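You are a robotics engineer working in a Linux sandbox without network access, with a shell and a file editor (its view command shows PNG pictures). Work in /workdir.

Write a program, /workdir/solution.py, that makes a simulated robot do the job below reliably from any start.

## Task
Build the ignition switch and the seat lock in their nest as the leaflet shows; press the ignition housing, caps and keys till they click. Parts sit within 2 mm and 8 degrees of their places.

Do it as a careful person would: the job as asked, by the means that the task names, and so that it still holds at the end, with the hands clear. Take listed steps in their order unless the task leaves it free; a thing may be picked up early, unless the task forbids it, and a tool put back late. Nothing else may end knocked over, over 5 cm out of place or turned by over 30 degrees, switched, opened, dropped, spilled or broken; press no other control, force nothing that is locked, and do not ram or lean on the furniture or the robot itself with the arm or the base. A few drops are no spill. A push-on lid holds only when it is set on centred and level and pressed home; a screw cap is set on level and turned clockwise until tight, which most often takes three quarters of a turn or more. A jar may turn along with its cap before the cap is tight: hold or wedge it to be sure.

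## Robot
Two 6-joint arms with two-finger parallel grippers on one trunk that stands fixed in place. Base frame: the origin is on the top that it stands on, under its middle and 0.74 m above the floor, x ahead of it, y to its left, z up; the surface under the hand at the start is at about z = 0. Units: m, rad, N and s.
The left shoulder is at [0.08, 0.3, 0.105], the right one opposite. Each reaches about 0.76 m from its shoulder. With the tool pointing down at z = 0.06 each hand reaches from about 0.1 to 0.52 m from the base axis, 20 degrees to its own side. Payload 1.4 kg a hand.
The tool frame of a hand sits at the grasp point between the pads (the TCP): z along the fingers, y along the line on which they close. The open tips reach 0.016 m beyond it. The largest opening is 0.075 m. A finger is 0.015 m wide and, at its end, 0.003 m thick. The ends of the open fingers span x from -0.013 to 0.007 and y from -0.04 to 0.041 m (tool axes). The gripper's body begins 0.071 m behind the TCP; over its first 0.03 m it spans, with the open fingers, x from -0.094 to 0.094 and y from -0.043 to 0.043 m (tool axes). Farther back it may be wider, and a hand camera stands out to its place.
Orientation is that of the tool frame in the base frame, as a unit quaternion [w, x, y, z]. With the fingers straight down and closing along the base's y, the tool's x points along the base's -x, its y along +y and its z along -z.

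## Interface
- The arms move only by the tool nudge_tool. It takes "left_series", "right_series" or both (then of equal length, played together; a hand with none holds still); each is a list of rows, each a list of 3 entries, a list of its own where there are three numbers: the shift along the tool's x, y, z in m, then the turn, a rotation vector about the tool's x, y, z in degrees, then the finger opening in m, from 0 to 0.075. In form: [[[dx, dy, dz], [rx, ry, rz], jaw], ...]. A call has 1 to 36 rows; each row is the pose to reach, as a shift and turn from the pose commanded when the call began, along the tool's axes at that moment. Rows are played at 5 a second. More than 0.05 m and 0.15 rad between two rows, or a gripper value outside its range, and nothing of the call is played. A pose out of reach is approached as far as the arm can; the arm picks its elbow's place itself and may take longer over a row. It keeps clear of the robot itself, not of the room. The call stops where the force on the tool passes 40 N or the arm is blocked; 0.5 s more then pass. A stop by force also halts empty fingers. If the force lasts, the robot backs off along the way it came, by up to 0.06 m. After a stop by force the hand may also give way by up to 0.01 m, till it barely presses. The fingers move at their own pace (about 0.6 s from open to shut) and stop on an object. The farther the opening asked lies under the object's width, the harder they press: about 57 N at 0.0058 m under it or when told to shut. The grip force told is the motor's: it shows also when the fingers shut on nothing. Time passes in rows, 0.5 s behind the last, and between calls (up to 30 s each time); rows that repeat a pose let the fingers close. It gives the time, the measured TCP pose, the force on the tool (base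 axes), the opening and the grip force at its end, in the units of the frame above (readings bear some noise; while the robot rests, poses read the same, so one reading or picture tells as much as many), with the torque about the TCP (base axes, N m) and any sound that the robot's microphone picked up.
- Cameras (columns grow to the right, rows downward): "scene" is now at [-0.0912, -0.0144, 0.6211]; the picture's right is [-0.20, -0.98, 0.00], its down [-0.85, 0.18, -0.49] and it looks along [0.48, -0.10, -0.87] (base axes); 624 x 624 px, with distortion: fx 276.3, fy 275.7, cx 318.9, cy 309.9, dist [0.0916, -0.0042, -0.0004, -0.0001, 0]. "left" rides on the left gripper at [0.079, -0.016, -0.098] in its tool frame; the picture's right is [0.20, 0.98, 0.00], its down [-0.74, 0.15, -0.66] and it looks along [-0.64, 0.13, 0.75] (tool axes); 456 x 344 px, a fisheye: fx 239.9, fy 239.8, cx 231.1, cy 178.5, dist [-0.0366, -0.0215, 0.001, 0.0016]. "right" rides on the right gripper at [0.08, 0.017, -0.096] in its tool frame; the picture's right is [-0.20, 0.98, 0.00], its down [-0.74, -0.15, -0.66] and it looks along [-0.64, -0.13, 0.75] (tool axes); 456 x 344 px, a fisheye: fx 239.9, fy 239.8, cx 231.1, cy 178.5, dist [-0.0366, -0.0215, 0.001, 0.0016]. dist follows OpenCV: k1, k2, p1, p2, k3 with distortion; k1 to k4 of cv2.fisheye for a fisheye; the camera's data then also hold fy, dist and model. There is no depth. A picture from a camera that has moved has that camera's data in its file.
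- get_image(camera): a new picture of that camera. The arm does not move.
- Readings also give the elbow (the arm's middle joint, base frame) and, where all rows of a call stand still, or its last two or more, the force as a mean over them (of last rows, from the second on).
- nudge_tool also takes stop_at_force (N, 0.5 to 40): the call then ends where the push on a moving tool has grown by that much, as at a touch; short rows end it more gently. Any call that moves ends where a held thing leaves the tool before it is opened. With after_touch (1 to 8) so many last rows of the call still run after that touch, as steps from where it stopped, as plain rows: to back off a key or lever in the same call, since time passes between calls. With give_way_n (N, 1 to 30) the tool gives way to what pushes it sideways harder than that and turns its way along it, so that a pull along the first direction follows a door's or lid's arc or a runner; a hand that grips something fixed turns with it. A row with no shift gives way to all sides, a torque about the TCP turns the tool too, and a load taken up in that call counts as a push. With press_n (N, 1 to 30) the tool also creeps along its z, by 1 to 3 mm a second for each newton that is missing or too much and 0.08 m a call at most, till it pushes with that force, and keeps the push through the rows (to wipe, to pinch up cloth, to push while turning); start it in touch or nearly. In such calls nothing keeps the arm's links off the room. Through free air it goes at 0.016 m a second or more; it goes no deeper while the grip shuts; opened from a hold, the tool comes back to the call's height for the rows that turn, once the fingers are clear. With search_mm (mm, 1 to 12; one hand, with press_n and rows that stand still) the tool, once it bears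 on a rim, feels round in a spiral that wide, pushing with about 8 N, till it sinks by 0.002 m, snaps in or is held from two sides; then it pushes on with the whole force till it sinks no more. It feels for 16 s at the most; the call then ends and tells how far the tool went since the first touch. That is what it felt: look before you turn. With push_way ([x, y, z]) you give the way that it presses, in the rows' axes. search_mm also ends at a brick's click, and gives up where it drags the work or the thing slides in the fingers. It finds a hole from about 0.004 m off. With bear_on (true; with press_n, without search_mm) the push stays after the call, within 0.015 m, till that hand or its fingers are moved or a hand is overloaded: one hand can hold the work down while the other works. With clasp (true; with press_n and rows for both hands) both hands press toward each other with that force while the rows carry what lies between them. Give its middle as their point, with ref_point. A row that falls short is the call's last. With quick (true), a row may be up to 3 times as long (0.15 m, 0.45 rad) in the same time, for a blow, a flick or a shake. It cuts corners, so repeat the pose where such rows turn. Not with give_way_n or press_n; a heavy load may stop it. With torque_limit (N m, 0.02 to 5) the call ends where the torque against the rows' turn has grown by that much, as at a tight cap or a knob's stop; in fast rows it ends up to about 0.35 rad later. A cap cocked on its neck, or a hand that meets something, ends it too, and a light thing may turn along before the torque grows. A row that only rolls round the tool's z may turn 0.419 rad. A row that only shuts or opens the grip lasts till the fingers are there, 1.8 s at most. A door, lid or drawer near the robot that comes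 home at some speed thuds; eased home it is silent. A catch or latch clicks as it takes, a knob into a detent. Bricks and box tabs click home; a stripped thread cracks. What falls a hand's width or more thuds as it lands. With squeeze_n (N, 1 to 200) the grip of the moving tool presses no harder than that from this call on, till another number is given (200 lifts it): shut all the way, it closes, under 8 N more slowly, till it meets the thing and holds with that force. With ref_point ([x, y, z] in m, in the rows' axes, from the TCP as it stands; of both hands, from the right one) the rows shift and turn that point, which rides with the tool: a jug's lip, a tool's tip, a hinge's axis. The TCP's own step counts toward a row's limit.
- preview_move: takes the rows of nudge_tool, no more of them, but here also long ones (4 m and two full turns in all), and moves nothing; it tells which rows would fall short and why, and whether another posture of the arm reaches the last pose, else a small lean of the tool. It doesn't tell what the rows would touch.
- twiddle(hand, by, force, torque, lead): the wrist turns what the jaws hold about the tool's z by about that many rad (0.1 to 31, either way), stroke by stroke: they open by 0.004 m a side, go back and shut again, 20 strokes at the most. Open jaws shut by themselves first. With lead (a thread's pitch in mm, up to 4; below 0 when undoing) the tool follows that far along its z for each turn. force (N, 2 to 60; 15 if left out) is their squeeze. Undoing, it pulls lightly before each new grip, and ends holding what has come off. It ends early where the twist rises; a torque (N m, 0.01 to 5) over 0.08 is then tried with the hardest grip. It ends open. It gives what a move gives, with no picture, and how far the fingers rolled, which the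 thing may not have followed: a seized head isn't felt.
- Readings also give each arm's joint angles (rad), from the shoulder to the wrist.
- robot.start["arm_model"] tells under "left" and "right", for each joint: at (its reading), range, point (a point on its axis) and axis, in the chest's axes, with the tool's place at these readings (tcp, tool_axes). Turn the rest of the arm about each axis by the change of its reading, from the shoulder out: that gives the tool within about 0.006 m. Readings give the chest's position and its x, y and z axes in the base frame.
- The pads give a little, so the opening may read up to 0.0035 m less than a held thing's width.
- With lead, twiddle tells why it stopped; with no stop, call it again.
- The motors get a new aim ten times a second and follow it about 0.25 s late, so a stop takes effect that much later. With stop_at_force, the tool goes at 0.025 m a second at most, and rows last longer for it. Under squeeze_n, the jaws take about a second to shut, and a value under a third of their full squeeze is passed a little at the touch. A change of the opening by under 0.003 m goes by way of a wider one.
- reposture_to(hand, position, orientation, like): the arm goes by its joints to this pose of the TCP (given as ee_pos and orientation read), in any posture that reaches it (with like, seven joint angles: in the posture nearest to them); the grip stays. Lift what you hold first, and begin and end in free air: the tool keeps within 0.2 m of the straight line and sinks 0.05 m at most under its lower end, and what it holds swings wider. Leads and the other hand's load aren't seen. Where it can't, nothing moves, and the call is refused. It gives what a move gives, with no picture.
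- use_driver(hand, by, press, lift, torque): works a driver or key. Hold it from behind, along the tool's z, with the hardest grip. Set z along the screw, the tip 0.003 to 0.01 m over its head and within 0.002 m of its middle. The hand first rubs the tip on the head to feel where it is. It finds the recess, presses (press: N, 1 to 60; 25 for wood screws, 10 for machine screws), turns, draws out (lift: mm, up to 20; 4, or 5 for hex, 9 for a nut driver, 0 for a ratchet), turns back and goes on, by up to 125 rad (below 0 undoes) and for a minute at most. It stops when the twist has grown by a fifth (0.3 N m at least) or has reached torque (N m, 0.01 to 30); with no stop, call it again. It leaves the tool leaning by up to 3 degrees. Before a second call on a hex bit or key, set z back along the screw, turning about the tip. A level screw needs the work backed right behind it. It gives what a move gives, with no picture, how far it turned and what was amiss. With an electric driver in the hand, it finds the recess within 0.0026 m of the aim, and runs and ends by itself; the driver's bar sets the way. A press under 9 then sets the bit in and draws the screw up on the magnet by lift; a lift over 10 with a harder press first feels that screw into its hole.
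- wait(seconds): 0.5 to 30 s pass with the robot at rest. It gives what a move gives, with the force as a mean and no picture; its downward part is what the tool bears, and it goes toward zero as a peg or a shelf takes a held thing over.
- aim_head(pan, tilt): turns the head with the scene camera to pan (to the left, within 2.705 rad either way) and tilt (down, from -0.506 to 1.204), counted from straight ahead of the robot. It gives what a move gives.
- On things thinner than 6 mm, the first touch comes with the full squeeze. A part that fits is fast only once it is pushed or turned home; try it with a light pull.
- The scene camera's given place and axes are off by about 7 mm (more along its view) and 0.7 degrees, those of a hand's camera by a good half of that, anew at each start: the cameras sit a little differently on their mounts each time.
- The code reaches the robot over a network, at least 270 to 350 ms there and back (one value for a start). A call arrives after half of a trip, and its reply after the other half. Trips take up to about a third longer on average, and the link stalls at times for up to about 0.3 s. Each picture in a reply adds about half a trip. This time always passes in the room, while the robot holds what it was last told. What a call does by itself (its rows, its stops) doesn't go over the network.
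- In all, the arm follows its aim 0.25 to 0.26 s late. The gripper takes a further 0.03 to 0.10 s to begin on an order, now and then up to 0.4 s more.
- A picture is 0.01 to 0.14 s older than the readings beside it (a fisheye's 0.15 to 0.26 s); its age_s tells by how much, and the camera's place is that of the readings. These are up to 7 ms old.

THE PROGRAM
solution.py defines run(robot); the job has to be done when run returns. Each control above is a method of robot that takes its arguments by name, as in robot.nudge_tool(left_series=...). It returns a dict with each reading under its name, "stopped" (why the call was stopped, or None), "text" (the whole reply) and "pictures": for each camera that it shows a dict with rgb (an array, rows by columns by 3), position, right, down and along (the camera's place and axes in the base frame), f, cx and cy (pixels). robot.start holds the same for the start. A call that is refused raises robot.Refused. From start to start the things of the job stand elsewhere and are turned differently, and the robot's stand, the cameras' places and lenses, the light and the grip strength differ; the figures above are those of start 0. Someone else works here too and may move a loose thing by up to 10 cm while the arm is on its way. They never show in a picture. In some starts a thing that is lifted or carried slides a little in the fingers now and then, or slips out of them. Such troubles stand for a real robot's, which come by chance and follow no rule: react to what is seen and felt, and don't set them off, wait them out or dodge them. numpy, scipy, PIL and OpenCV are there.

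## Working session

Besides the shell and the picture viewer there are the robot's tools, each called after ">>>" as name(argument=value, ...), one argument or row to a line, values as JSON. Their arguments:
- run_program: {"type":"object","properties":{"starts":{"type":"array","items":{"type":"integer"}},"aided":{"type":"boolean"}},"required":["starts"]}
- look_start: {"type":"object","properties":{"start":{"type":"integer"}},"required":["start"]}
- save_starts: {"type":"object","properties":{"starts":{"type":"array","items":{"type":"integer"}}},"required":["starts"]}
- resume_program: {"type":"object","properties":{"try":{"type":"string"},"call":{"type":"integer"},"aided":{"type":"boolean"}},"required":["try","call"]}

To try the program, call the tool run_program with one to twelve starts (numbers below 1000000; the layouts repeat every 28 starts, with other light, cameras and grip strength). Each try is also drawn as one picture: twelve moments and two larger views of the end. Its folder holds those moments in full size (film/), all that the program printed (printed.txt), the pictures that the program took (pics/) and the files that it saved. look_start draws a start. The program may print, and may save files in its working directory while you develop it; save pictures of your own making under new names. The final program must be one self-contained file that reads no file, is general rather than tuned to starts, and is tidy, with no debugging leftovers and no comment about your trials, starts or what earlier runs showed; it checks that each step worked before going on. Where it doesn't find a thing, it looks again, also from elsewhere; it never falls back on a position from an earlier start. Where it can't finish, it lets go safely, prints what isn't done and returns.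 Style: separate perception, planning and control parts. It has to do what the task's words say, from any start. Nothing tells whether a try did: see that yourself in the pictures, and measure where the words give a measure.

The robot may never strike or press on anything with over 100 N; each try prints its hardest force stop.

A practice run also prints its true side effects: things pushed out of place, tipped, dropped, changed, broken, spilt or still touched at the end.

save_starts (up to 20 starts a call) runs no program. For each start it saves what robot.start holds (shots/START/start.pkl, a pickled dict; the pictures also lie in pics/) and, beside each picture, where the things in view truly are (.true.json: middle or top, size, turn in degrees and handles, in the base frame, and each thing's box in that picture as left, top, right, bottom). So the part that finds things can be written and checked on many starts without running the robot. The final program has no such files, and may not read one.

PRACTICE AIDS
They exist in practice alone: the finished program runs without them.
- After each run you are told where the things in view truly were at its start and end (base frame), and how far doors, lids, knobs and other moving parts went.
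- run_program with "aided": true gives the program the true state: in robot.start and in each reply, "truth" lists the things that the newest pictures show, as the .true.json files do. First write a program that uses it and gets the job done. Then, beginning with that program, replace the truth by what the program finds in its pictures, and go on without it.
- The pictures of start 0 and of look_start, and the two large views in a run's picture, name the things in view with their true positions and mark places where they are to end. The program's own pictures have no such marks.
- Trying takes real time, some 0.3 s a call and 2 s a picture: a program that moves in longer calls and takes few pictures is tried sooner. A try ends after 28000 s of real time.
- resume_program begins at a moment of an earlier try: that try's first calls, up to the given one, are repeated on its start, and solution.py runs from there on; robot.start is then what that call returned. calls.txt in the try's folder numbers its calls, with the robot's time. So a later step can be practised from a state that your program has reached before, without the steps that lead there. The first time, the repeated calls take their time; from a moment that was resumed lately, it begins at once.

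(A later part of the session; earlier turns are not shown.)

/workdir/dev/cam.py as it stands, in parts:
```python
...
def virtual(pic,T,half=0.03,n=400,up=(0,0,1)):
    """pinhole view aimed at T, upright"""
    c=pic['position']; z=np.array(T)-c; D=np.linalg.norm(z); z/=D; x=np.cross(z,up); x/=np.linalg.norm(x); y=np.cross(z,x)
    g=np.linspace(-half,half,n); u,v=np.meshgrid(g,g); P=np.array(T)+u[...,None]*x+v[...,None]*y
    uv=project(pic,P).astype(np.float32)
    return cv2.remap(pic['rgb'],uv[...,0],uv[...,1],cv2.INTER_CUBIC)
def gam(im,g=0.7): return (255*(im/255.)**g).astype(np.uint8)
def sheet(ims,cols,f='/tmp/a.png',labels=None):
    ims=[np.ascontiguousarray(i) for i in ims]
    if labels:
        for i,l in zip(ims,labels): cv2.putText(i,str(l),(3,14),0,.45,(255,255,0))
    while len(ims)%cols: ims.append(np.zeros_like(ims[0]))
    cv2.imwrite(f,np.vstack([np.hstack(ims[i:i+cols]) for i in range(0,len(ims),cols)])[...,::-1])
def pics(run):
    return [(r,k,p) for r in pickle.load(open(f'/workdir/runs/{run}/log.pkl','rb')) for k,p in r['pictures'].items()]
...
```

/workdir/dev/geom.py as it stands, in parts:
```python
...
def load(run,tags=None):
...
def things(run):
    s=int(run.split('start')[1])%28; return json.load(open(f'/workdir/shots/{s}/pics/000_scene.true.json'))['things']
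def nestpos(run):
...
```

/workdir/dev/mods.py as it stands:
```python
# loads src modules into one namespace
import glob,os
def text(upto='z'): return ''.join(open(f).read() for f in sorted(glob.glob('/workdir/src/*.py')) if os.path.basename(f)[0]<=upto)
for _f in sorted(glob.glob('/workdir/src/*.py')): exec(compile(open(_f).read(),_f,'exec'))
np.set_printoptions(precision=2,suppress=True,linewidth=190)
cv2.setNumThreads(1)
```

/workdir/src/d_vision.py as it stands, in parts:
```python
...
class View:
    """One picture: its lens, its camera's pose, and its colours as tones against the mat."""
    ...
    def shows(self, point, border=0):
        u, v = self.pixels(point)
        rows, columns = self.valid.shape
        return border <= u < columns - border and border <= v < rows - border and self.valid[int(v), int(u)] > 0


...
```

```bash
cd /workdir; cat dev/lib.py dev/cam.py dev/t3.py dev/t4.py dev/t5.py dev/t6.py dev/ba.py; ls runs; cat shots/3/pics/000_scene.true.json | python -c "
import json,sys
d=json.load(sys.stdin)
for t in d['things']: print(t)
print({k:v for k,v in d.items() if k!='things'})"
```

```text
import numpy as np, pickle, os, sys, time
from scipy.spatial.transform import Rotation as Rot
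np.set_printoptions(precision=4,suppress=True,linewidth=170)
def qm(q): return Rot.from_quat([q[1],q[2],q[3],q[0]]).as_matrix()
DOWN=np.diag([-1.,1,-1])
def rz(d): return Rot.from_euler('z',d,degrees=True).as_matrix()
def ry(d): return Rot.from_euler('y',d,degrees=True).as_matrix()
def rx(d): return Rot.from_euler('x',d,degrees=True).as_matrix()
def rv(R): return Rot.from_matrix(R).as_rotvec()
def expm(w): return Rot.from_rotvec(w).as_matrix()
Q0=np.array([0,0,np.pi/2,np.pi/2,np.pi/2,0])
LO=np.array([-2.583,-1.536,0.035,-1.536,0.035,-2.059]); HI=np.array([3.019,2.059,3.054,1.536,3.107,2.059])
def chain(h):
    s=1 if h=='left' else -1
    ax=np.array([[0,0,-s],[0,1,0],[0,1,0],[0,1,0],[s,0,0],[0,0,s]],float)
    pt=np.array([[.06,0,-.0409],[.08,0,0],[.08,0,.264],[.325,0,.324],[.3645,0,.25],[.325,0,.2147]])+[0,.3*s,.105]
    return ax,pt,np.array([.281,.3*s,.08375+.105])
def fk(h,q,jac=False):
    ax,pt,tcp=chain(h); R=np.eye(3); t=np.zeros(3); A=[];P=[]
    for i in range(6):
        A.append(R@ax[i]); P.append(R@pt[i]+t)
        Ri=expm(ax[i]*(q[i]-Q0[i])); t=t+R@(pt[i]-Ri@pt[i]); R=R@Ri
    p=R@tcp+t
    if jac:
        A=np.array(A);P=np.array(P)
        return p,R@DOWN,np.vstack([np.cross(A,p-P).T,A.T])
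    return p,R@DOWN
def ik(h,p,R,q=None):
    q=np.array([0,.4,1.4,1.3,1.57,0]) if q is None else np.array(q,float)
    for i in range(60):
        p0,R0,J=fk(h,q,True); e=np.r_[p-p0,rv(R@R0.T)]
        if np.abs(e).max()<1e-7: break
        d=np.linalg.solve(J.T@J+1e-6*np.eye(6),J.T@e); q=q+d*min(1,.4/np.abs(d).max())
    return q,np.abs(e).max()<1e-4 and (q>LO).all() and (q<HI).all()
def joints(r,h): return np.delete(np.array(r[h+'_joint angles']),2)
class Dev:
    def __init__(s,robot):
        s.robot=robot; s.r=robot.start; s.log=[]; s.jaw={h:min(.075,s.r[h+'_opening']) for h in('left','right')}
        s.cmd={h:s.pose(h) for h in('left','right')}; s.truth=s.r.get('truth')
    def pose(s,h): return np.array(s.r[h+'_ee_pos']),qm(s.r[h+'_orientation'])
    def rec(s,r,**k):
        r=dict(r); r.update(k); r['cmd']=dict(s.cmd); s.log.append(r)
        if 'clock' in r: s.r=r
        if r.get('truth'): s.truth=r['truth']
        return r
    def path(s,h,poses,tag=None,**kw):
        p0,R0=s.cmd[h]
        rows=[[list(R0.T@(p-p0)),list(np.degrees(rv(R0.T@R))),j] for p,R,j in poses]
        r=s.robot.nudge_tool(**{h+'_series':rows},**kw)
        s.cmd[h]=poses[-1][:2]; s.jaw[h]=poses[-1][2]
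        if any('out of reach' in k for k in r) or r['stopped']:
            s.r=r; s.cmd[h]=s.pose(h); print('!!',r['stopped'],[v for k,v in r.items() if 'out of reach' in k])
        return s.rec(r,tag=tag,hand=h)
    def go(s,h,p,R=None,jaw=None,hold=1,step=.035,**kw):
        p0,R0=s.cmd[h]; p=np.array(p,float); R=R0 if R is None else R; jaw=s.jaw[h] if jaw is None else jaw
        w=rv(R0.T@R); n=int(max(np.linalg.norm(p-p0)/step,np.linalg.norm(w)/.13))+1
        poses=[(p0+(p-p0)*(i+1)/n,R0@expm(w*(i+1)/n),jaw) for i in range(n)]+[(p,R,jaw)]*hold
        while poses:
            r=s.path(h,poses[:30],**kw); poses=poses[30:]
        return r
    def pic(s,c,tag=None):
        r=s.robot.get_image(camera=c); return s.rec(r,tag=tag,state={k:v for k,v in s.r.items() if k not in('pictures','state','truth','text')})
    def save(s,f='log.pkl'): pickle.dump(s.log,open(f,'wb'))
BASE={'left':np.array([.06,.3]),'right':np.array([.06,-.3])}
CAMP={'left':np.array([.0787,-.016,-.0972]),'right':np.array([.0787,.0165,-.0967])}
def view_pose(h,T,az,pitch,back,z):
    """camera at height z, `back` behind T in direction az; tool pitched by pitch"""
    R=rz(az)@ry(-pitch)@DOWN
    c=np.array([T[0]-back*np.cos(np.radians(az)),T[1]-back*np.sin(np.radians(az)),z])
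    return c-R@CAMP[h],R
def radial(h,T): v=np.array(T[:2])-BASE[h]; return np.degrees(np.arctan2(v[1],v[0]))
def thing(d,name,k=0): return [t for t in d.truth if t['name']==name][k]
import numpy as np, cv2, pickle
def project(pic,P,R=None,c=None):
    R=np.array([pic['right'],pic['down'],pic['along']]).T if R is None else R; c=pic['position'] if c is None else c
    X=(np.asarray(P,float)-c)@R; return proj_cam(pic,X)
def proj_cam(pic,X):
    k=pic['dist']; r=np.hypot(X[...,0],X[...,1])+1e-12
    if pic['model']=='fisheye':
        t=np.arctan2(r,X[...,2]); t2=t*t; s=t*(1+t2*(k[0]+t2*(k[1]+t2*(k[2]+t2*k[3]))))/r
        x,y=X[...,0]*s,X[...,1]*s
    else:
        a,b=X[...,0]/X[...,2],X[...,1]/X[...,2]; r2=a*a+b*b; s=1+r2*(k[0]+r2*(k[1]+r2*k[4]))
        x=a*s+2*k[2]*a*b+k[3]*(r2+2*a*a); y=b*s+k[2]*(r2+2*b*b)+2*k[3]*a*b
    return np.stack([pic['f']*x+pic['cx'],pic['fy']*y+pic['cy']],-1)
def virtual(pic,T,half=0.03,n=400,up=(0,0,1)):
    """pinhole view aimed at T, upright"""
    c=pic['position']; z=np.array(T)-c; D=np.linalg.norm(z); z/=D; x=np.cross(z,up); x/=np.linalg.norm(x); y=np.cross(z,x)
    g=np.linspace(-half,half,n); u,v=np.meshgrid(g,g); P=np.array(T)+u[...,None]*x+v[...,None]*y
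    uv=project(pic,P).astype(np.float32)
    return cv2.remap(pic['rgb'],uv[...,0],uv[...,1],cv2.INTER_CUBIC)
def gam(im,g=0.7): return (255*(im/255.)**g).astype(np.uint8)
def sheet(ims,cols,f='/tmp/a.png',labels=None):
    ims=[np.ascontiguousarray(i) for i in ims]
    if labels:
        for i,l in zip(ims,labels): cv2.putText(i,str(l),(3,14),0,.45,(255,255,0))
    while len(ims)%cols: ims.append(np.zeros_like(ims[0]))
    cv2.imwrite(f,np.vstack([np.hstack(ims[i:i+cols]) for i in range(0,len(ims),cols)])[...,::-1])
def pics(run):
    return [(r,k,p) for r in pickle.load(open(f'/workdir/runs/{run}/log.pkl','rb')) for k,p in r['pictures'].items()]
def ortho(pic,c,z,half=(.06,.11),res=.00025,R=None,pos=None,grid=0):
    xs=np.arange(half[0],-half[0],-res); ys=np.arange(half[1],-half[1],-res)
    X,Y=np.meshgrid(xs,ys,indexing='ij'); P=np.stack([X+c[0],Y+c[1],X*0+z],-1)
    uv=project(pic,P,R,pos).astype(np.float32); im=cv2.remap(pic['rgb'],uv[...,0],uv[...,1],cv2.INTER_CUBIC)
    if grid:
        for v in np.arange(-20,21)*grid:
            i=int(round((half[0]-v)/res)); j=int(round((half[1]-v)/res)); col=(255,0,0) if v==0 else (255,255,0)
            if 0<=i<im.shape[0]: im[i,::4]=col
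            if 0<=j<im.shape[1]: im[::4,j]=col
    return im
from ba import *
R=['008_start%d'%s for s in (2,3,5,8,10,14,15,18)]; name='finger'
G[name].update(x0=7,x1=7,x2=7,x3=7,b0=-6,b1=-21,b2=-45,b3=-50,i1=0,i0=0,zt=16.5)
groups=[]
for run in R:
    V=load(run)
    for h in HANDS:
        W=[v for v in V if v.hand==h and not v.tag.startswith('hyst')]
        def clean(v):
            uv=v.pixels(apply(v.tool,np.array([[7,s*v.jaw*500,z] for s in(1,-1) for z in (16,0,-20)])*MM)).astype(int)
            return np.mean([np.mean((np.abs(v.tones[b-20:b+20,max(a-30,0):a+30,1])>.3)&(v.tones[b-20:b+20,max(a-30,0):a+30,0]>-.3)) for a,b in uv])
        g=[]
        for lo,hi in((.07,.08),(.04,.065),(.005,.035)):
            c=[v for v in W if lo<v.jaw<hi]
            if c: g.append(min(c,key=clean))
        for v in g: v.pose=MOUNT[h]; v.valid[215:]=0
        v=g[0]; sh=make(name,jaw=v.jaw); m=best_match(v,sh,[np.eye(4)],15,across=80); T=fit_pose(v,sh,np.eye(4),[.004]*3+[.005]*3,start=m.pose,across=(50,100)).pose
        groups.append([g,T,run,h])
free=[k for k in G[name] if k not in('x3','b3','t3','z2','x0','x1','i0')]; pr=np.diag(1/np.square([.004]*3+[.004]*3)); d=.6
for it in range(12):
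    H=np.eye(len(free)); b=np.zeros(len(free)); back=[]; like=[]
    for grp in groups:
        g,T=grp[:2]; A=0; y=0
        for v in g:
            sh=make(name,jaw=v.jaw)
            if not hasattr(v,'F'):
                pts=np.array([[x,s*(v.jaw*500+t),z] for s in(1,-1) for x,t,z in((7,0,16),(7,20,-35),(-20,0,-10))])*MM; v.F=Fitter(Patch(v,apply(T,pts),8,1))
            F=v.F; F.explain(sh,T); like.append(F.likeness); J=F.slopes(T)
            if it>2:
                if it%3==0: v.J=np.zeros(F.used.shape+(2,len(free)),np.float32); v.J[F.used]=np.stack([(image(F,make(name,{**G[name],k:G[name][k]+d},v.jaw),T)-image(F,make(name,{**G[name],k:G[name][k]-d},v.jaw),T))/(2*d) for k in free],-1)
                J=np.concatenate([J,v.J[F.used]],-1)
            a,c=F.normal_equations(J); A=A+a; y=y+c
        A[:6,:6]+=pr; y[:6]-=pr@untwist(T); back.append((A,y))
        if it>2: K=A[6:,:6]@np.linalg.inv(A[:6,:6]); H+=A[6:,6:]-K@A[:6,6:]; b+=y[6:]-K@y[:6]
    x=np.linalg.solve(H,b)
    for k,e in zip(free,x): G[name][k]+=e
    for grp,(A,y) in zip(groups,back): grp[1]=grp[1]@twist(np.linalg.solve(A[:6,:6],y[:6]-(A[:6,6:]@x if it>2 else 0)))
    print('%.3f'%np.median(like),' '.join('%s=%.2f'%(k,G[name][k]) for k in free),flush=True)
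store([name])
E=np.array([untwist(g[1]) for g in groups])/np.repeat([MM,DEG],3); print(E.round(2),E.mean(0),E.std(0))
pickle.dump({(g[2],g[3]):g[1] for g in groups},open('mounts.pkl','wb'))
cam.sheet([overlay(v,make(name,jaw=v.jaw),g[1],600)[:400] for g in groups[:2] for v in g[0]],3)
from geom import *
G['nest'].update(bx=42,by=88,zb=2.6,px=30.1,zt=8.6,yi=32,ri=15.27,tw=6.4,tl=24.3,ys=-42,rs=11.25,lw=4.4,ll=17.3,pin=22,l1w=23.3,l2w=17.2,lx=-35.9,lh=4.9,zf=3.2); store(['nest'])
sh=make('nest'); out={}
for s in (2,3,5,8,10,14,15,18):
    run='008_start%d'%s; N=nestpos(run)
    for v in load(run,('nest','hyst')):
        m=best_match(v,sh,[N@turn(Z,a*DEG) for a in(-4,0,4)],45,v.fingers,across=50)
        f=fit_pose(v,sh,m.pose,[.01]*3+[.1]*3,v.fingers,across=(40,80,160))
        out[run,v.i]=dict(T=inverse(v.pose)@f.pose,info=f.information,like=f.likeness,score=m.score)
pickle.dump(out,open('nestfits2.pkl','wb'))
from geom import *
import sys
if G['finger']['zt']>17:
    g=G['finger']; dz=g['zt']-16; g.update(zt=16,z1=g['z1']-dz,z2=g['z2']-dz,x2=7.4,x3=7.4); store(['finger'])
    M=pickle.load(open('mounts.pkl','rb')); pickle.dump({k:T@shift(z=dz*MM)@turn(Y,-.1*DEG) for k,T in M.items()},open('mounts.pkl','wb'))
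M=pickle.load(open('mounts.pkl','rb')); NF=pickle.load(open('nestfits2.pkl','rb')); OLD={(o['run'],o['i']):o for o in pickle.load(open('nestfits.pkl','rb'))}
R=['008_start%d'%s for s in (2,3,5,8,10,14,15,18)]
if not os.path.exists('/tmp/st.pkl'): pickle.dump({run:[(v.i,v.hand,v.tag,v.q,v.side) for v in load(run,('nest','hyst'))] for run in R},open('/tmp/st.pkl','wb'))
ST=pickle.load(open('/tmp/st.pkl','rb')); U=np.repeat([MM,DEG],3)
def build(run,fingers=True,old=False,floor=1):
    C=Calibration(CH,MOUNT,inverse(nestpos(run))); n=C.add_landmark(np.eye(4),[1e-6]*6); adj=C._adjust; C._adjust=lambda:0; tags=[]
    for i,h,tag,q,side in ST[run]:
        f=NF[run,i]
        if np.trace(np.linalg.inv(f['info'])[:3,:3])>(.3*MM)**2 or f['like']<.7: continue
        C.add_sighting(Stance(h,q,side),n,OLD[run,i]['T'] if old else f['T'],np.linalg.inv(f['info'])*4*floor+np.diag(np.square([.05*MM]*3+[.03*DEG]*3))); tags.append(tag)
    if fingers:
        for h in HANDS: C.add_sighting(Stance(h,q,side),None,inverse(MOUNT[h])@M[run,h],np.diag(np.square([.3*MM]*3+[.2*DEG]*3)))
    S=C.sightings
    class L(list):
        def __getitem__(s,i): return None
    pass
    for s in S: C.sightings=[s]
    keep=S; C.sightings=[s._replace(weight=s.weight*1e-3) for s in S]
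    for i in range(3): adj()
    C.sightings=S
    for i in range(5): adj()
    return C,tags
def report(name,show=False,**kw):
    E=[];V=[];ev=0;CHI=[];DM=[]
    for run in R:
        C,tags=build(run,**kw); V.append(C.values[:-6]); ev+=-.5*(((C.values-C.expected)/C.spread)**2).sum()+.5*np.linalg.slogdet(C.covariance)[1]-np.log(C.spread).sum()
        DM+=[untwist(inverse(C.mount(h))@MOUNT[h]@inverse(MOUNT[h])@inverse(M[run,h])@MOUNT[h]) if 0 else untwist(twist(C.errors(h)['mount'])@M[run,h])/U for h in HANDS]
        for s,t in zip(C.sightings,tags):
            p,J,_=C._predict(s.stance,s.load,0); e=untwist(inverse(p)@s.seen); c=e@s.weight@e; ev+=-.5*min(c,12+12*np.log(max(c,12)/12))+.5*np.linalg.slogdet(s.weight)[1]-40; CHI.append(c)
            e=np.linalg.solve(np.eye(6)-J@C.covariance@J.T@s.weight,e)
            if t=='nest': E.append(e/U)
    print('%-14s ev %.0f chi %.1f loo'%(name,ev,np.median(CHI)),(1.48*np.median(np.abs(E),0)).round(2),np.percentile(np.abs(E),95,axis=0).round(2))
    if show:
        V=np.array(V)*1000; np.set_printoptions(precision=1); print('stand',V[:,:6].mean(0),V[:,:6].std(0)); A=V[:,6:].reshape(len(R),2,-1,6)
        for k,n in enumerate(Calibration.ARM_ERRORS): print(n,'L',A[:,0,k].mean(0),'R',A[:,1,k].mean(0),'std',A[:,:,k].std(0).mean(0))
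        np.set_printoptions(precision=2); print('mount-finger',np.mean(DM,0),np.std(DM,0))
if __name__=='__main__':
    Calibration.STAND_SPREAD[2]=.01; A=Calibration.ARM_ERRORS; A0=dict(A)
    report('base',True); report('old',old=True); report('nofingers',True,fingers=False)
    for k,v in dict(foot=np.repeat([4*MM,.01],3),gain=np.full(6,.01),sag=np.full(6,.01)).items():
        A[k]=(A0[k][0],v); report(k,True); A.update(A0)
from ba import *
import t5,sys
Calibration.STAND_SPREAD[2]=.01
KIND={'contact block':'block','ignition housing':'ignition','seat lock housing':'seat','greased barrel':'barrel','black face cap':'black','silver face cap':'silver','scooter key':'key'}
FIX=dict(block=('hr','sd'),ignition=('hn','e0','hc','hd','rc','rt'),seat=('hn','hc','hd','rc','rt'),barrel=('h','tl','tw','z0'),black=('h','hi','ri','rt'),silver=('h','hi','ri','rt'),key=('h','lw','lt'),holder=('sl','sw','sy'),stand=())
def axis_of(t):
    k=KIND[t['name']]; T=shift(*t['centre'][:2],t['foot_top_z'][0])@turn(Z,(t['yaw']+90)*DEG)
    return T@shift(x={'block':4.5*MM,'seat':-3*MM}.get(k,0))
def settle(v,sh,T,z):
    c=apply(T,sh.middle); d=c-v.eye; return frame(origin=d*(z-T[2,3])/d[2])@T
def gather(kind):
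    items=[]
    for run in t5.R:
        C,_=t5.build(run); N=inverse(nestpos(run))
        tags=tuple(n for n in KIND if KIND[n]==kind) or dict(holder=('scooter key',),stand=('stand',))[kind]
        for v in load(run,tags):
            st=Stance(v.hand,v.q,v.side); tool=C.tool(st); v.pose=tool@C.mount(v.hand); v.fingers=[Body(make('finger',jaw=v.jaw),tool)]; v.stance=st
            if kind in('holder','stand'):
                k=max([t['centre'] for t in things(run) if t['name']=='scooter key'],key=lambda c:c[1]); c=[shift(.035,-.25) if kind=='holder' else shift(.075,.25)]
            else: c=[N@axis_of(t) for t in v.truth if t['name'] in tags]
            c=[T for T in c if v.shows(T[:3,3],10) and np.linalg.norm(T[:3,3]-v.eye)<.26]
            if not c: continue
            T=min(c,key=lambda T:flat_distance(T,tool)); sh=make(kind)
            m=best_match(v,sh,[T],20 if kind=='stand' else 14,v.fingers); m=m._replace(pose=settle(v,sh,m.pose,T[2,3]))
            hide=v.fingers+([Body(make('key'),m.pose@shift(0,a*.021,.006)) for a in(-1,1)] if kind=='holder' else [])
            items.append(dict(v=v,pose=m.pose,p0=m.pose,true=T,score=m.score,spread=[.004,.004,.0002,.003,.003,1e-4 if kind in('black','silver') else .03],hide=hide,min=.35))
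    return items
if __name__=='__main__':
  for kind in sys.argv[1:]:
    items=gather(kind); print(kind,len(items),np.sort([it['score'] for it in items]).round(2))
    for i in range(5): n=step(kind,items,[k for k in G[kind] if k not in FIX[kind]] if i else [],across=110 if kind in('holder','stand') else 80,d=.5,paints=kind not in('holder','stand'),damp=.7)
    print({k:PAINT[k] for k in n}); store([kind],n)
    E=np.array([untwist(inverse(it['true'])@it['pose']) for it in items])/t5.U; print('err',np.median(E,0),E.std(0))
    cam.sheet([overlay(it['v'],make(kind),it['pose'],220,True) for it in items[::len(items)//8][:8]],8,f'/tmp/{kind}.png')
from geom import *
def image(F,shape,pose):
    p=F.patch; _,face,tones=shape.render(pose,p.view.eye,p.rays); off=np.zeros((len(shape.faces)+1,2),np.float32); off[F.faces]=F.repaint
    return p.detail(blur(tones+off[face],F.sigma),F.SURROUND)[F.used]
def step(name,items,free,across=90,damp=1.,paints=True,d=.3):
    """items: dict(v,pose,prior(6 spread),prior_pose,hide,jaw)"""
    H=np.eye(len(free))/damp**2; b=np.zeros(len(free)); PA={}; like=[]
    for it in items:
        v=it['v']; sh=make(name,jaw=v.jaw)
        f=fit_pose(v,sh,it['p0'],it['spread'],it['hide'],start=it['pose'],across=(across,)); it['pose']=pose=f.pose; it['fit']=f; like.append(f.likeness)
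        if f.likeness<it.get('min',.4): continue
        st=max(.6,v.size_of(Body(sh,pose))/across); F=Fitter(Patch(v,apply(pose,sh.corners),7*st,st,it['hide'])); F.explain(sh,pose)
        if free:
            J=np.stack([(image(F,make(name,{**G[name],k:G[name][k]+d},v.jaw),pose)-image(F,make(name,{**G[name],k:G[name][k]-d},v.jaw),pose))/(2*d) for k in free],-1)
            A,g=F.normal_equations(np.concatenate([F.slopes(pose),J],-1)); pr=np.diag(1/np.square(it['spread'])); A[:6,:6]+=pr; g[:6]-=pr@untwist(inverse(it['p0'])@pose)
            K=A[6:,:6]@np.linalg.inv(A[:6,:6]); H+=A[6:,6:]-K@A[:6,6:]; b+=g[6:]-K@g[:6]
        if paints:   # regress tones on paint basis
            names=sorted({s.paint.name for s in sh.solids}); keep=sh.paints.copy(); lay=[]; own=np.array([s.paint.name for s in sh.solids for _ in s.faces])
            for n in names:
                sh.paints=(own==n)[:,None,None]*np.eye(2,dtype=np.float32); lay.append(sh.render(pose,v.eye,F.patch.rays)[2])
            B=F.patch.detail(blur(np.dstack(lay),F.sigma),6)[F.used]; y=F.patch.detail(blur(F.patch.tones,.6),6)[F.used]
            PA['A']=PA.get('A',0)+B.T@B; PA['b']=PA.get('b',0)+B.T@y
    if free:
        x=np.clip(np.linalg.solve(H,b),-1,1)
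        for k,e in zip(free,x): G[name][k]+=e
    if paints and PA:
        p0=np.array([PAINT[n] for n in names]).reshape(-1,2); x=np.linalg.solve(PA['A']+5*np.eye(len(p0)),PA['b']+5*p0).reshape(-1,2,2)
        for n,p in zip(names,x): PAINT[n]=p.round(2).tolist()
    print(name,'like %.3f'%np.median(like),' '.join('%s=%.2f'%(k,G[name][k]) for k in free),flush=True)
    return names if paints and PA else []
003_start1
004_start0
005_start0
005_start1
006_start12
006_start20
006_start4
006_start6
007_start0
007_start11
007_start20
007_start6
008_start10
008_start14
008_start15
008_start18
008_start2
008_start3
008_start5
008_start8
{'name': 'contact block', 'centre': [0.287, 0.284, 0.01], 'size': [0.03, 0.039, 0.019], 'yaw': 173.0, 'tilt': 0, 'foot_top_z': [0.0, 0.019], 'box': [196, 315, 214, 328]}
{'name': 'seat lock housing', 'centre': [0.166, 0.048, 0.015], 'size': [0.042, 0.028, 0.029], 'yaw': -179.0, 'tilt': 0, 'foot_top_z': [0.0, 0.029], 'box': [290, 355, 302, 372]}
{'name': 'greased barrel', 'centre': [0.336, 0.079, 0.017], 'size': [0.015, 0.015, 0.034], 'yaw': 47.0, 'tilt': 0, 'foot_top_z': [0.0, 0.034], 'box': [282, 297, 289, 307]}
{'name': 'greased barrel', 'centre': [0.315, 0.192, 0.017], 'size': [0.015, 0.015, 0.034], 'yaw': -34.0, 'tilt': 0, 'foot_top_z': [0.0, 0.034], 'box': [239, 304, 246, 314]}
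{'name': 'ignition housing', 'centre': [0.198, 0.107, 0.015], 'size': [0.059, 0.028, 0.029], 'yaw': -29.0, 'tilt': 0, 'foot_top_z': [0.0, 0.029], 'box': [264, 342, 281, 362]}
{'name': 'black face cap', 'centre': [0.399, -0.028, 0.008], 'size': [0.028, 0.028, 0.016], 'yaw': 63.0, 'tilt': 0, 'foot_top_z': [0.0, 0.016], 'box': [320, 280, 330, 291]}
{'name': 'silver face cap', 'centre': [0.436, 0.115, 0.008], 'size': [0.024, 0.024, 0.015], 'yaw': -92.0, 'tilt': 0, 'foot_top_z': [0.0, 0.015], 'box': [271, 271, 280, 281]}
{'name': 'scooter key', 'centre': [0.333, -0.281, 0.031], 'size': [0.006, 0.024, 0.051], 'yaw': -90.0, 'tilt': 0, 'foot_top_z': [0.006, 0.056], 'box': [421, 290, 428, 300]}
{'name': 'scooter key', 'centre': [0.333, -0.323, 0.031], 'size': [0.006, 0.024, 0.051], 'yaw': -90.0, 'tilt': 0, 'foot_top_z': [0.006, 0.056], 'box': [437, 289, 444, 300]}
{'name': 'stock carton', 'centre': [0.65, 0.43, 0.045], 'size': [0.16, 0.12, 0.09], 'yaw': -84.0, 'tilt': 0, 'foot_top_z': [0.0, 0.09], 'box': [135, 188, 208, 243]}
{'name': 'leaflet', 'centre': [0.585, 0.004, 0.133], 'size': [0.42, 0.193, 0.265], 'yaw': -88.0, 'tilt': 0, 'foot_top_z': [0.0, 0.265], 'box': [223, 140, 395, 266]}
{'name': 'stock carton', 'centre': [0.66, -0.52, 0.045], 'size': [0.16, 0.12, 0.09], 'yaw': -94.0, 'tilt': 0, 'foot_top_z': [0.0, 0.09], 'box': [462, 184, 513, 235]}
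{'time_s': 0.0}
```

View /workdir/start0/pics/000_scene.png

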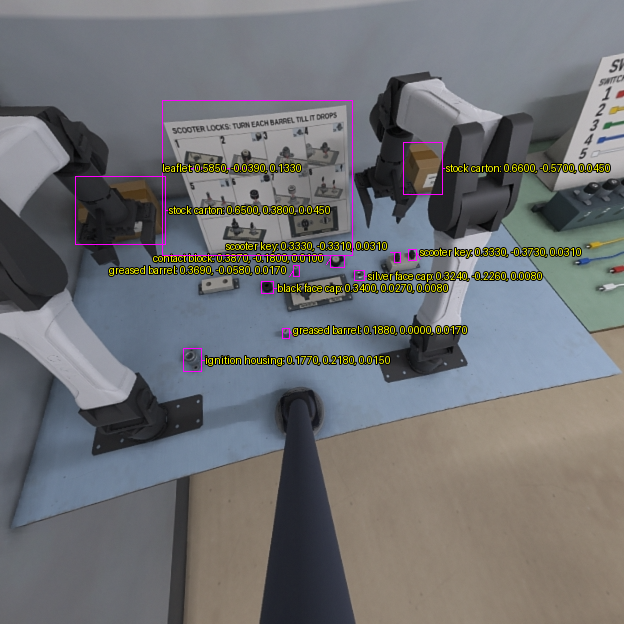

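```bash
cd /workdir/dev; cat > lay.py <<'EOF'
from geom import *
KIND={'contact block':'block','ignition housing':'ignition','seat lock housing':'seat','greased barrel':'barrel','black face cap':'black','silver face cap':'silver','scooter key':'key'}
ims=[]
for s in range(28):
    T=json.load(open(f'/workdir/shots/{s}/pics/000_scene.true.json'))['things']; im=np.full((260,400,3),230,np.uint8)
    f=lambda x,y:(int(200-y*380),int(250-x*380))
    for y in(.3,-.3): cv2.circle(im,f(.06,y),14,(0,0,0),1); cv2.circle(im,f(.06,y),int(.45*380),(170,170,170),1)
    keys=[t['centre'] for t in T if t['name']=='scooter key']
    if keys:
        k=max(keys,key=lambda c:c[1]); N=np.array([k[0]-.035,k[1]+.229])
        for c,h in((N,(.042,.088)),(N+[.035,-.25],(.017,.053)),(N+[.075,.257],(.017,.053))): cv2.rectangle(im,f(*(c-h)),f(*(c+h)),(90,90,90),1)
    for t in T:
        if t['name'] in KIND: cv2.circle(im,f(*t['centre'][:2]),4,(200,0,0),-1); cv2.putText(im,KIND[t['name']][:3],f(t['centre'][0],t['centre'][1]-.012),0,.33,(0,0,160))
        elif t['name']=='leaflet': c=t['centre']; cv2.rectangle(im,f(c[0]-.095,c[1]-.21),f(c[0]+.095,c[1]+.21),(0,120,0),1)
    cv2.putText(im,str(s),(4,250),0,.6,(0,0,0)); ims.append(im)
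cam.sheet(ims,4,'/tmp/a.png')
EOF
OMP_NUM_THREADS=1 python lay.py; python - <<'EOF'
import pickle
S=pickle.load(open('/workdir/shots/3/start.pkl','rb'))
print(S.keys()); print(S['text'][:3000] if 'text' in S else '')
L=pickle.load(open('/workdir/runs/007_start0/log.pkl','rb'))
for r in L[:60]:
    if r.get('tag')=='grip' or 'grip' in str(r.get('tag')): print({k:v for k,v in r.items() if k not in('pictures','truth','state','cmd')}); break
print(L[3].keys(), L[3].get('text'))
EOF
```

```text
dict_keys(['stopped', 'text', 'clock', 'left_ee_pos', 'left_orientation', 'left_force', 'left_wrist_torque', 'left_opening', 'left_grasp_force', 'left_joint angles', 'left_elbow', 'right_ee_pos', 'right_orientation', 'right_force', 'right_wrist_torque', 'right_opening', 'right_grasp_force', 'right_joint angles', 'right_elbow', 'chest position', 'chest axes', 'head pan, tilt', 'pictures', 'arm_model'])
clock: 0.0
left_ee_pos: [0.3979, 0.2953, 0.1136]
left_orientation: [-0.001, -0.001, 1.0, -0.004]
left_force: [0.7, 0.3, 0.5]
left_wrist_torque: [-0.04, -0.01, -0.03]
left_opening: 0.075
left_grasp_force: 0.1
left_joint angles: [0.009, 0.431, 0.0, 1.344, 1.368, 1.564, 0.01]
left_elbow: [0.1897, 0.2993, 0.3429]
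right_ee_pos: [0.3962, -0.2955, 0.1242]
right_orientation: [-0.01, 0.001, 1.0, 0.004]
right_force: [0.2, 0.2, 0.8]
right_wrist_torque: [0.0, 0.0, -0.02]
right_opening: 0.0749
right_grasp_force: 0.1
right_joint angles: [0.007, 0.443, 0.0, 1.288, 1.429, 1.562, 0.009]
right_elbow: [0.1928, -0.2991, 0.3408]
chest position: [-0.0001, -0.0001, 0.105]
chest axes: [[1.0, 0.0, 0.0], [0.0, 1.0, 0.0], [0.0, 0.0, 1.0]]
head pan, tilt: [-0.023, 1.005]
dict_keys(['stopped', 'text', 'taken', 'truth', 'pictures', 'tag', 'state', 'cmd']) taken
```

View /tmp/a.png

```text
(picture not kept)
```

```bash
cd /workdir/dev; cat > v3.py <<'EOF'
from geom import *
ims=[];lab=[]
for run in ['006_start12','006_start20','006_start4','006_start6','007_start0','007_start11']:
    for r,k,p in cam.pics(run):
        if k=='scene' or not r.get('truth'): continue
        v=View(p)
        for t in r['truth']:
            if t['name'] in('greased barrel','scooter key'):
                c=np.array(t['centre']); d=np.linalg.norm(c-v.eye)
                if d<.135 and v.shows(c,30): ims.append((t['name'],d,cam.gam(cam.virtual(p,c,.035 if t['name']=='greased barrel' else .05,260)),r['tag']))
o=[]
for n in('greased barrel','scooter key'):
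    c=sorted([i for i in ims if i[0]==n],key=lambda i:i[1]); print(n,len(c)); o+=c[::max(1,len(c)//10)][:10]
cam.sheet([i[2] for i in o],5,labels=[i[3] for i in o])
EOF
OMP_NUM_THREADS=1 python v3.py
```

```text
greased barrel 4
scooter key 10
```

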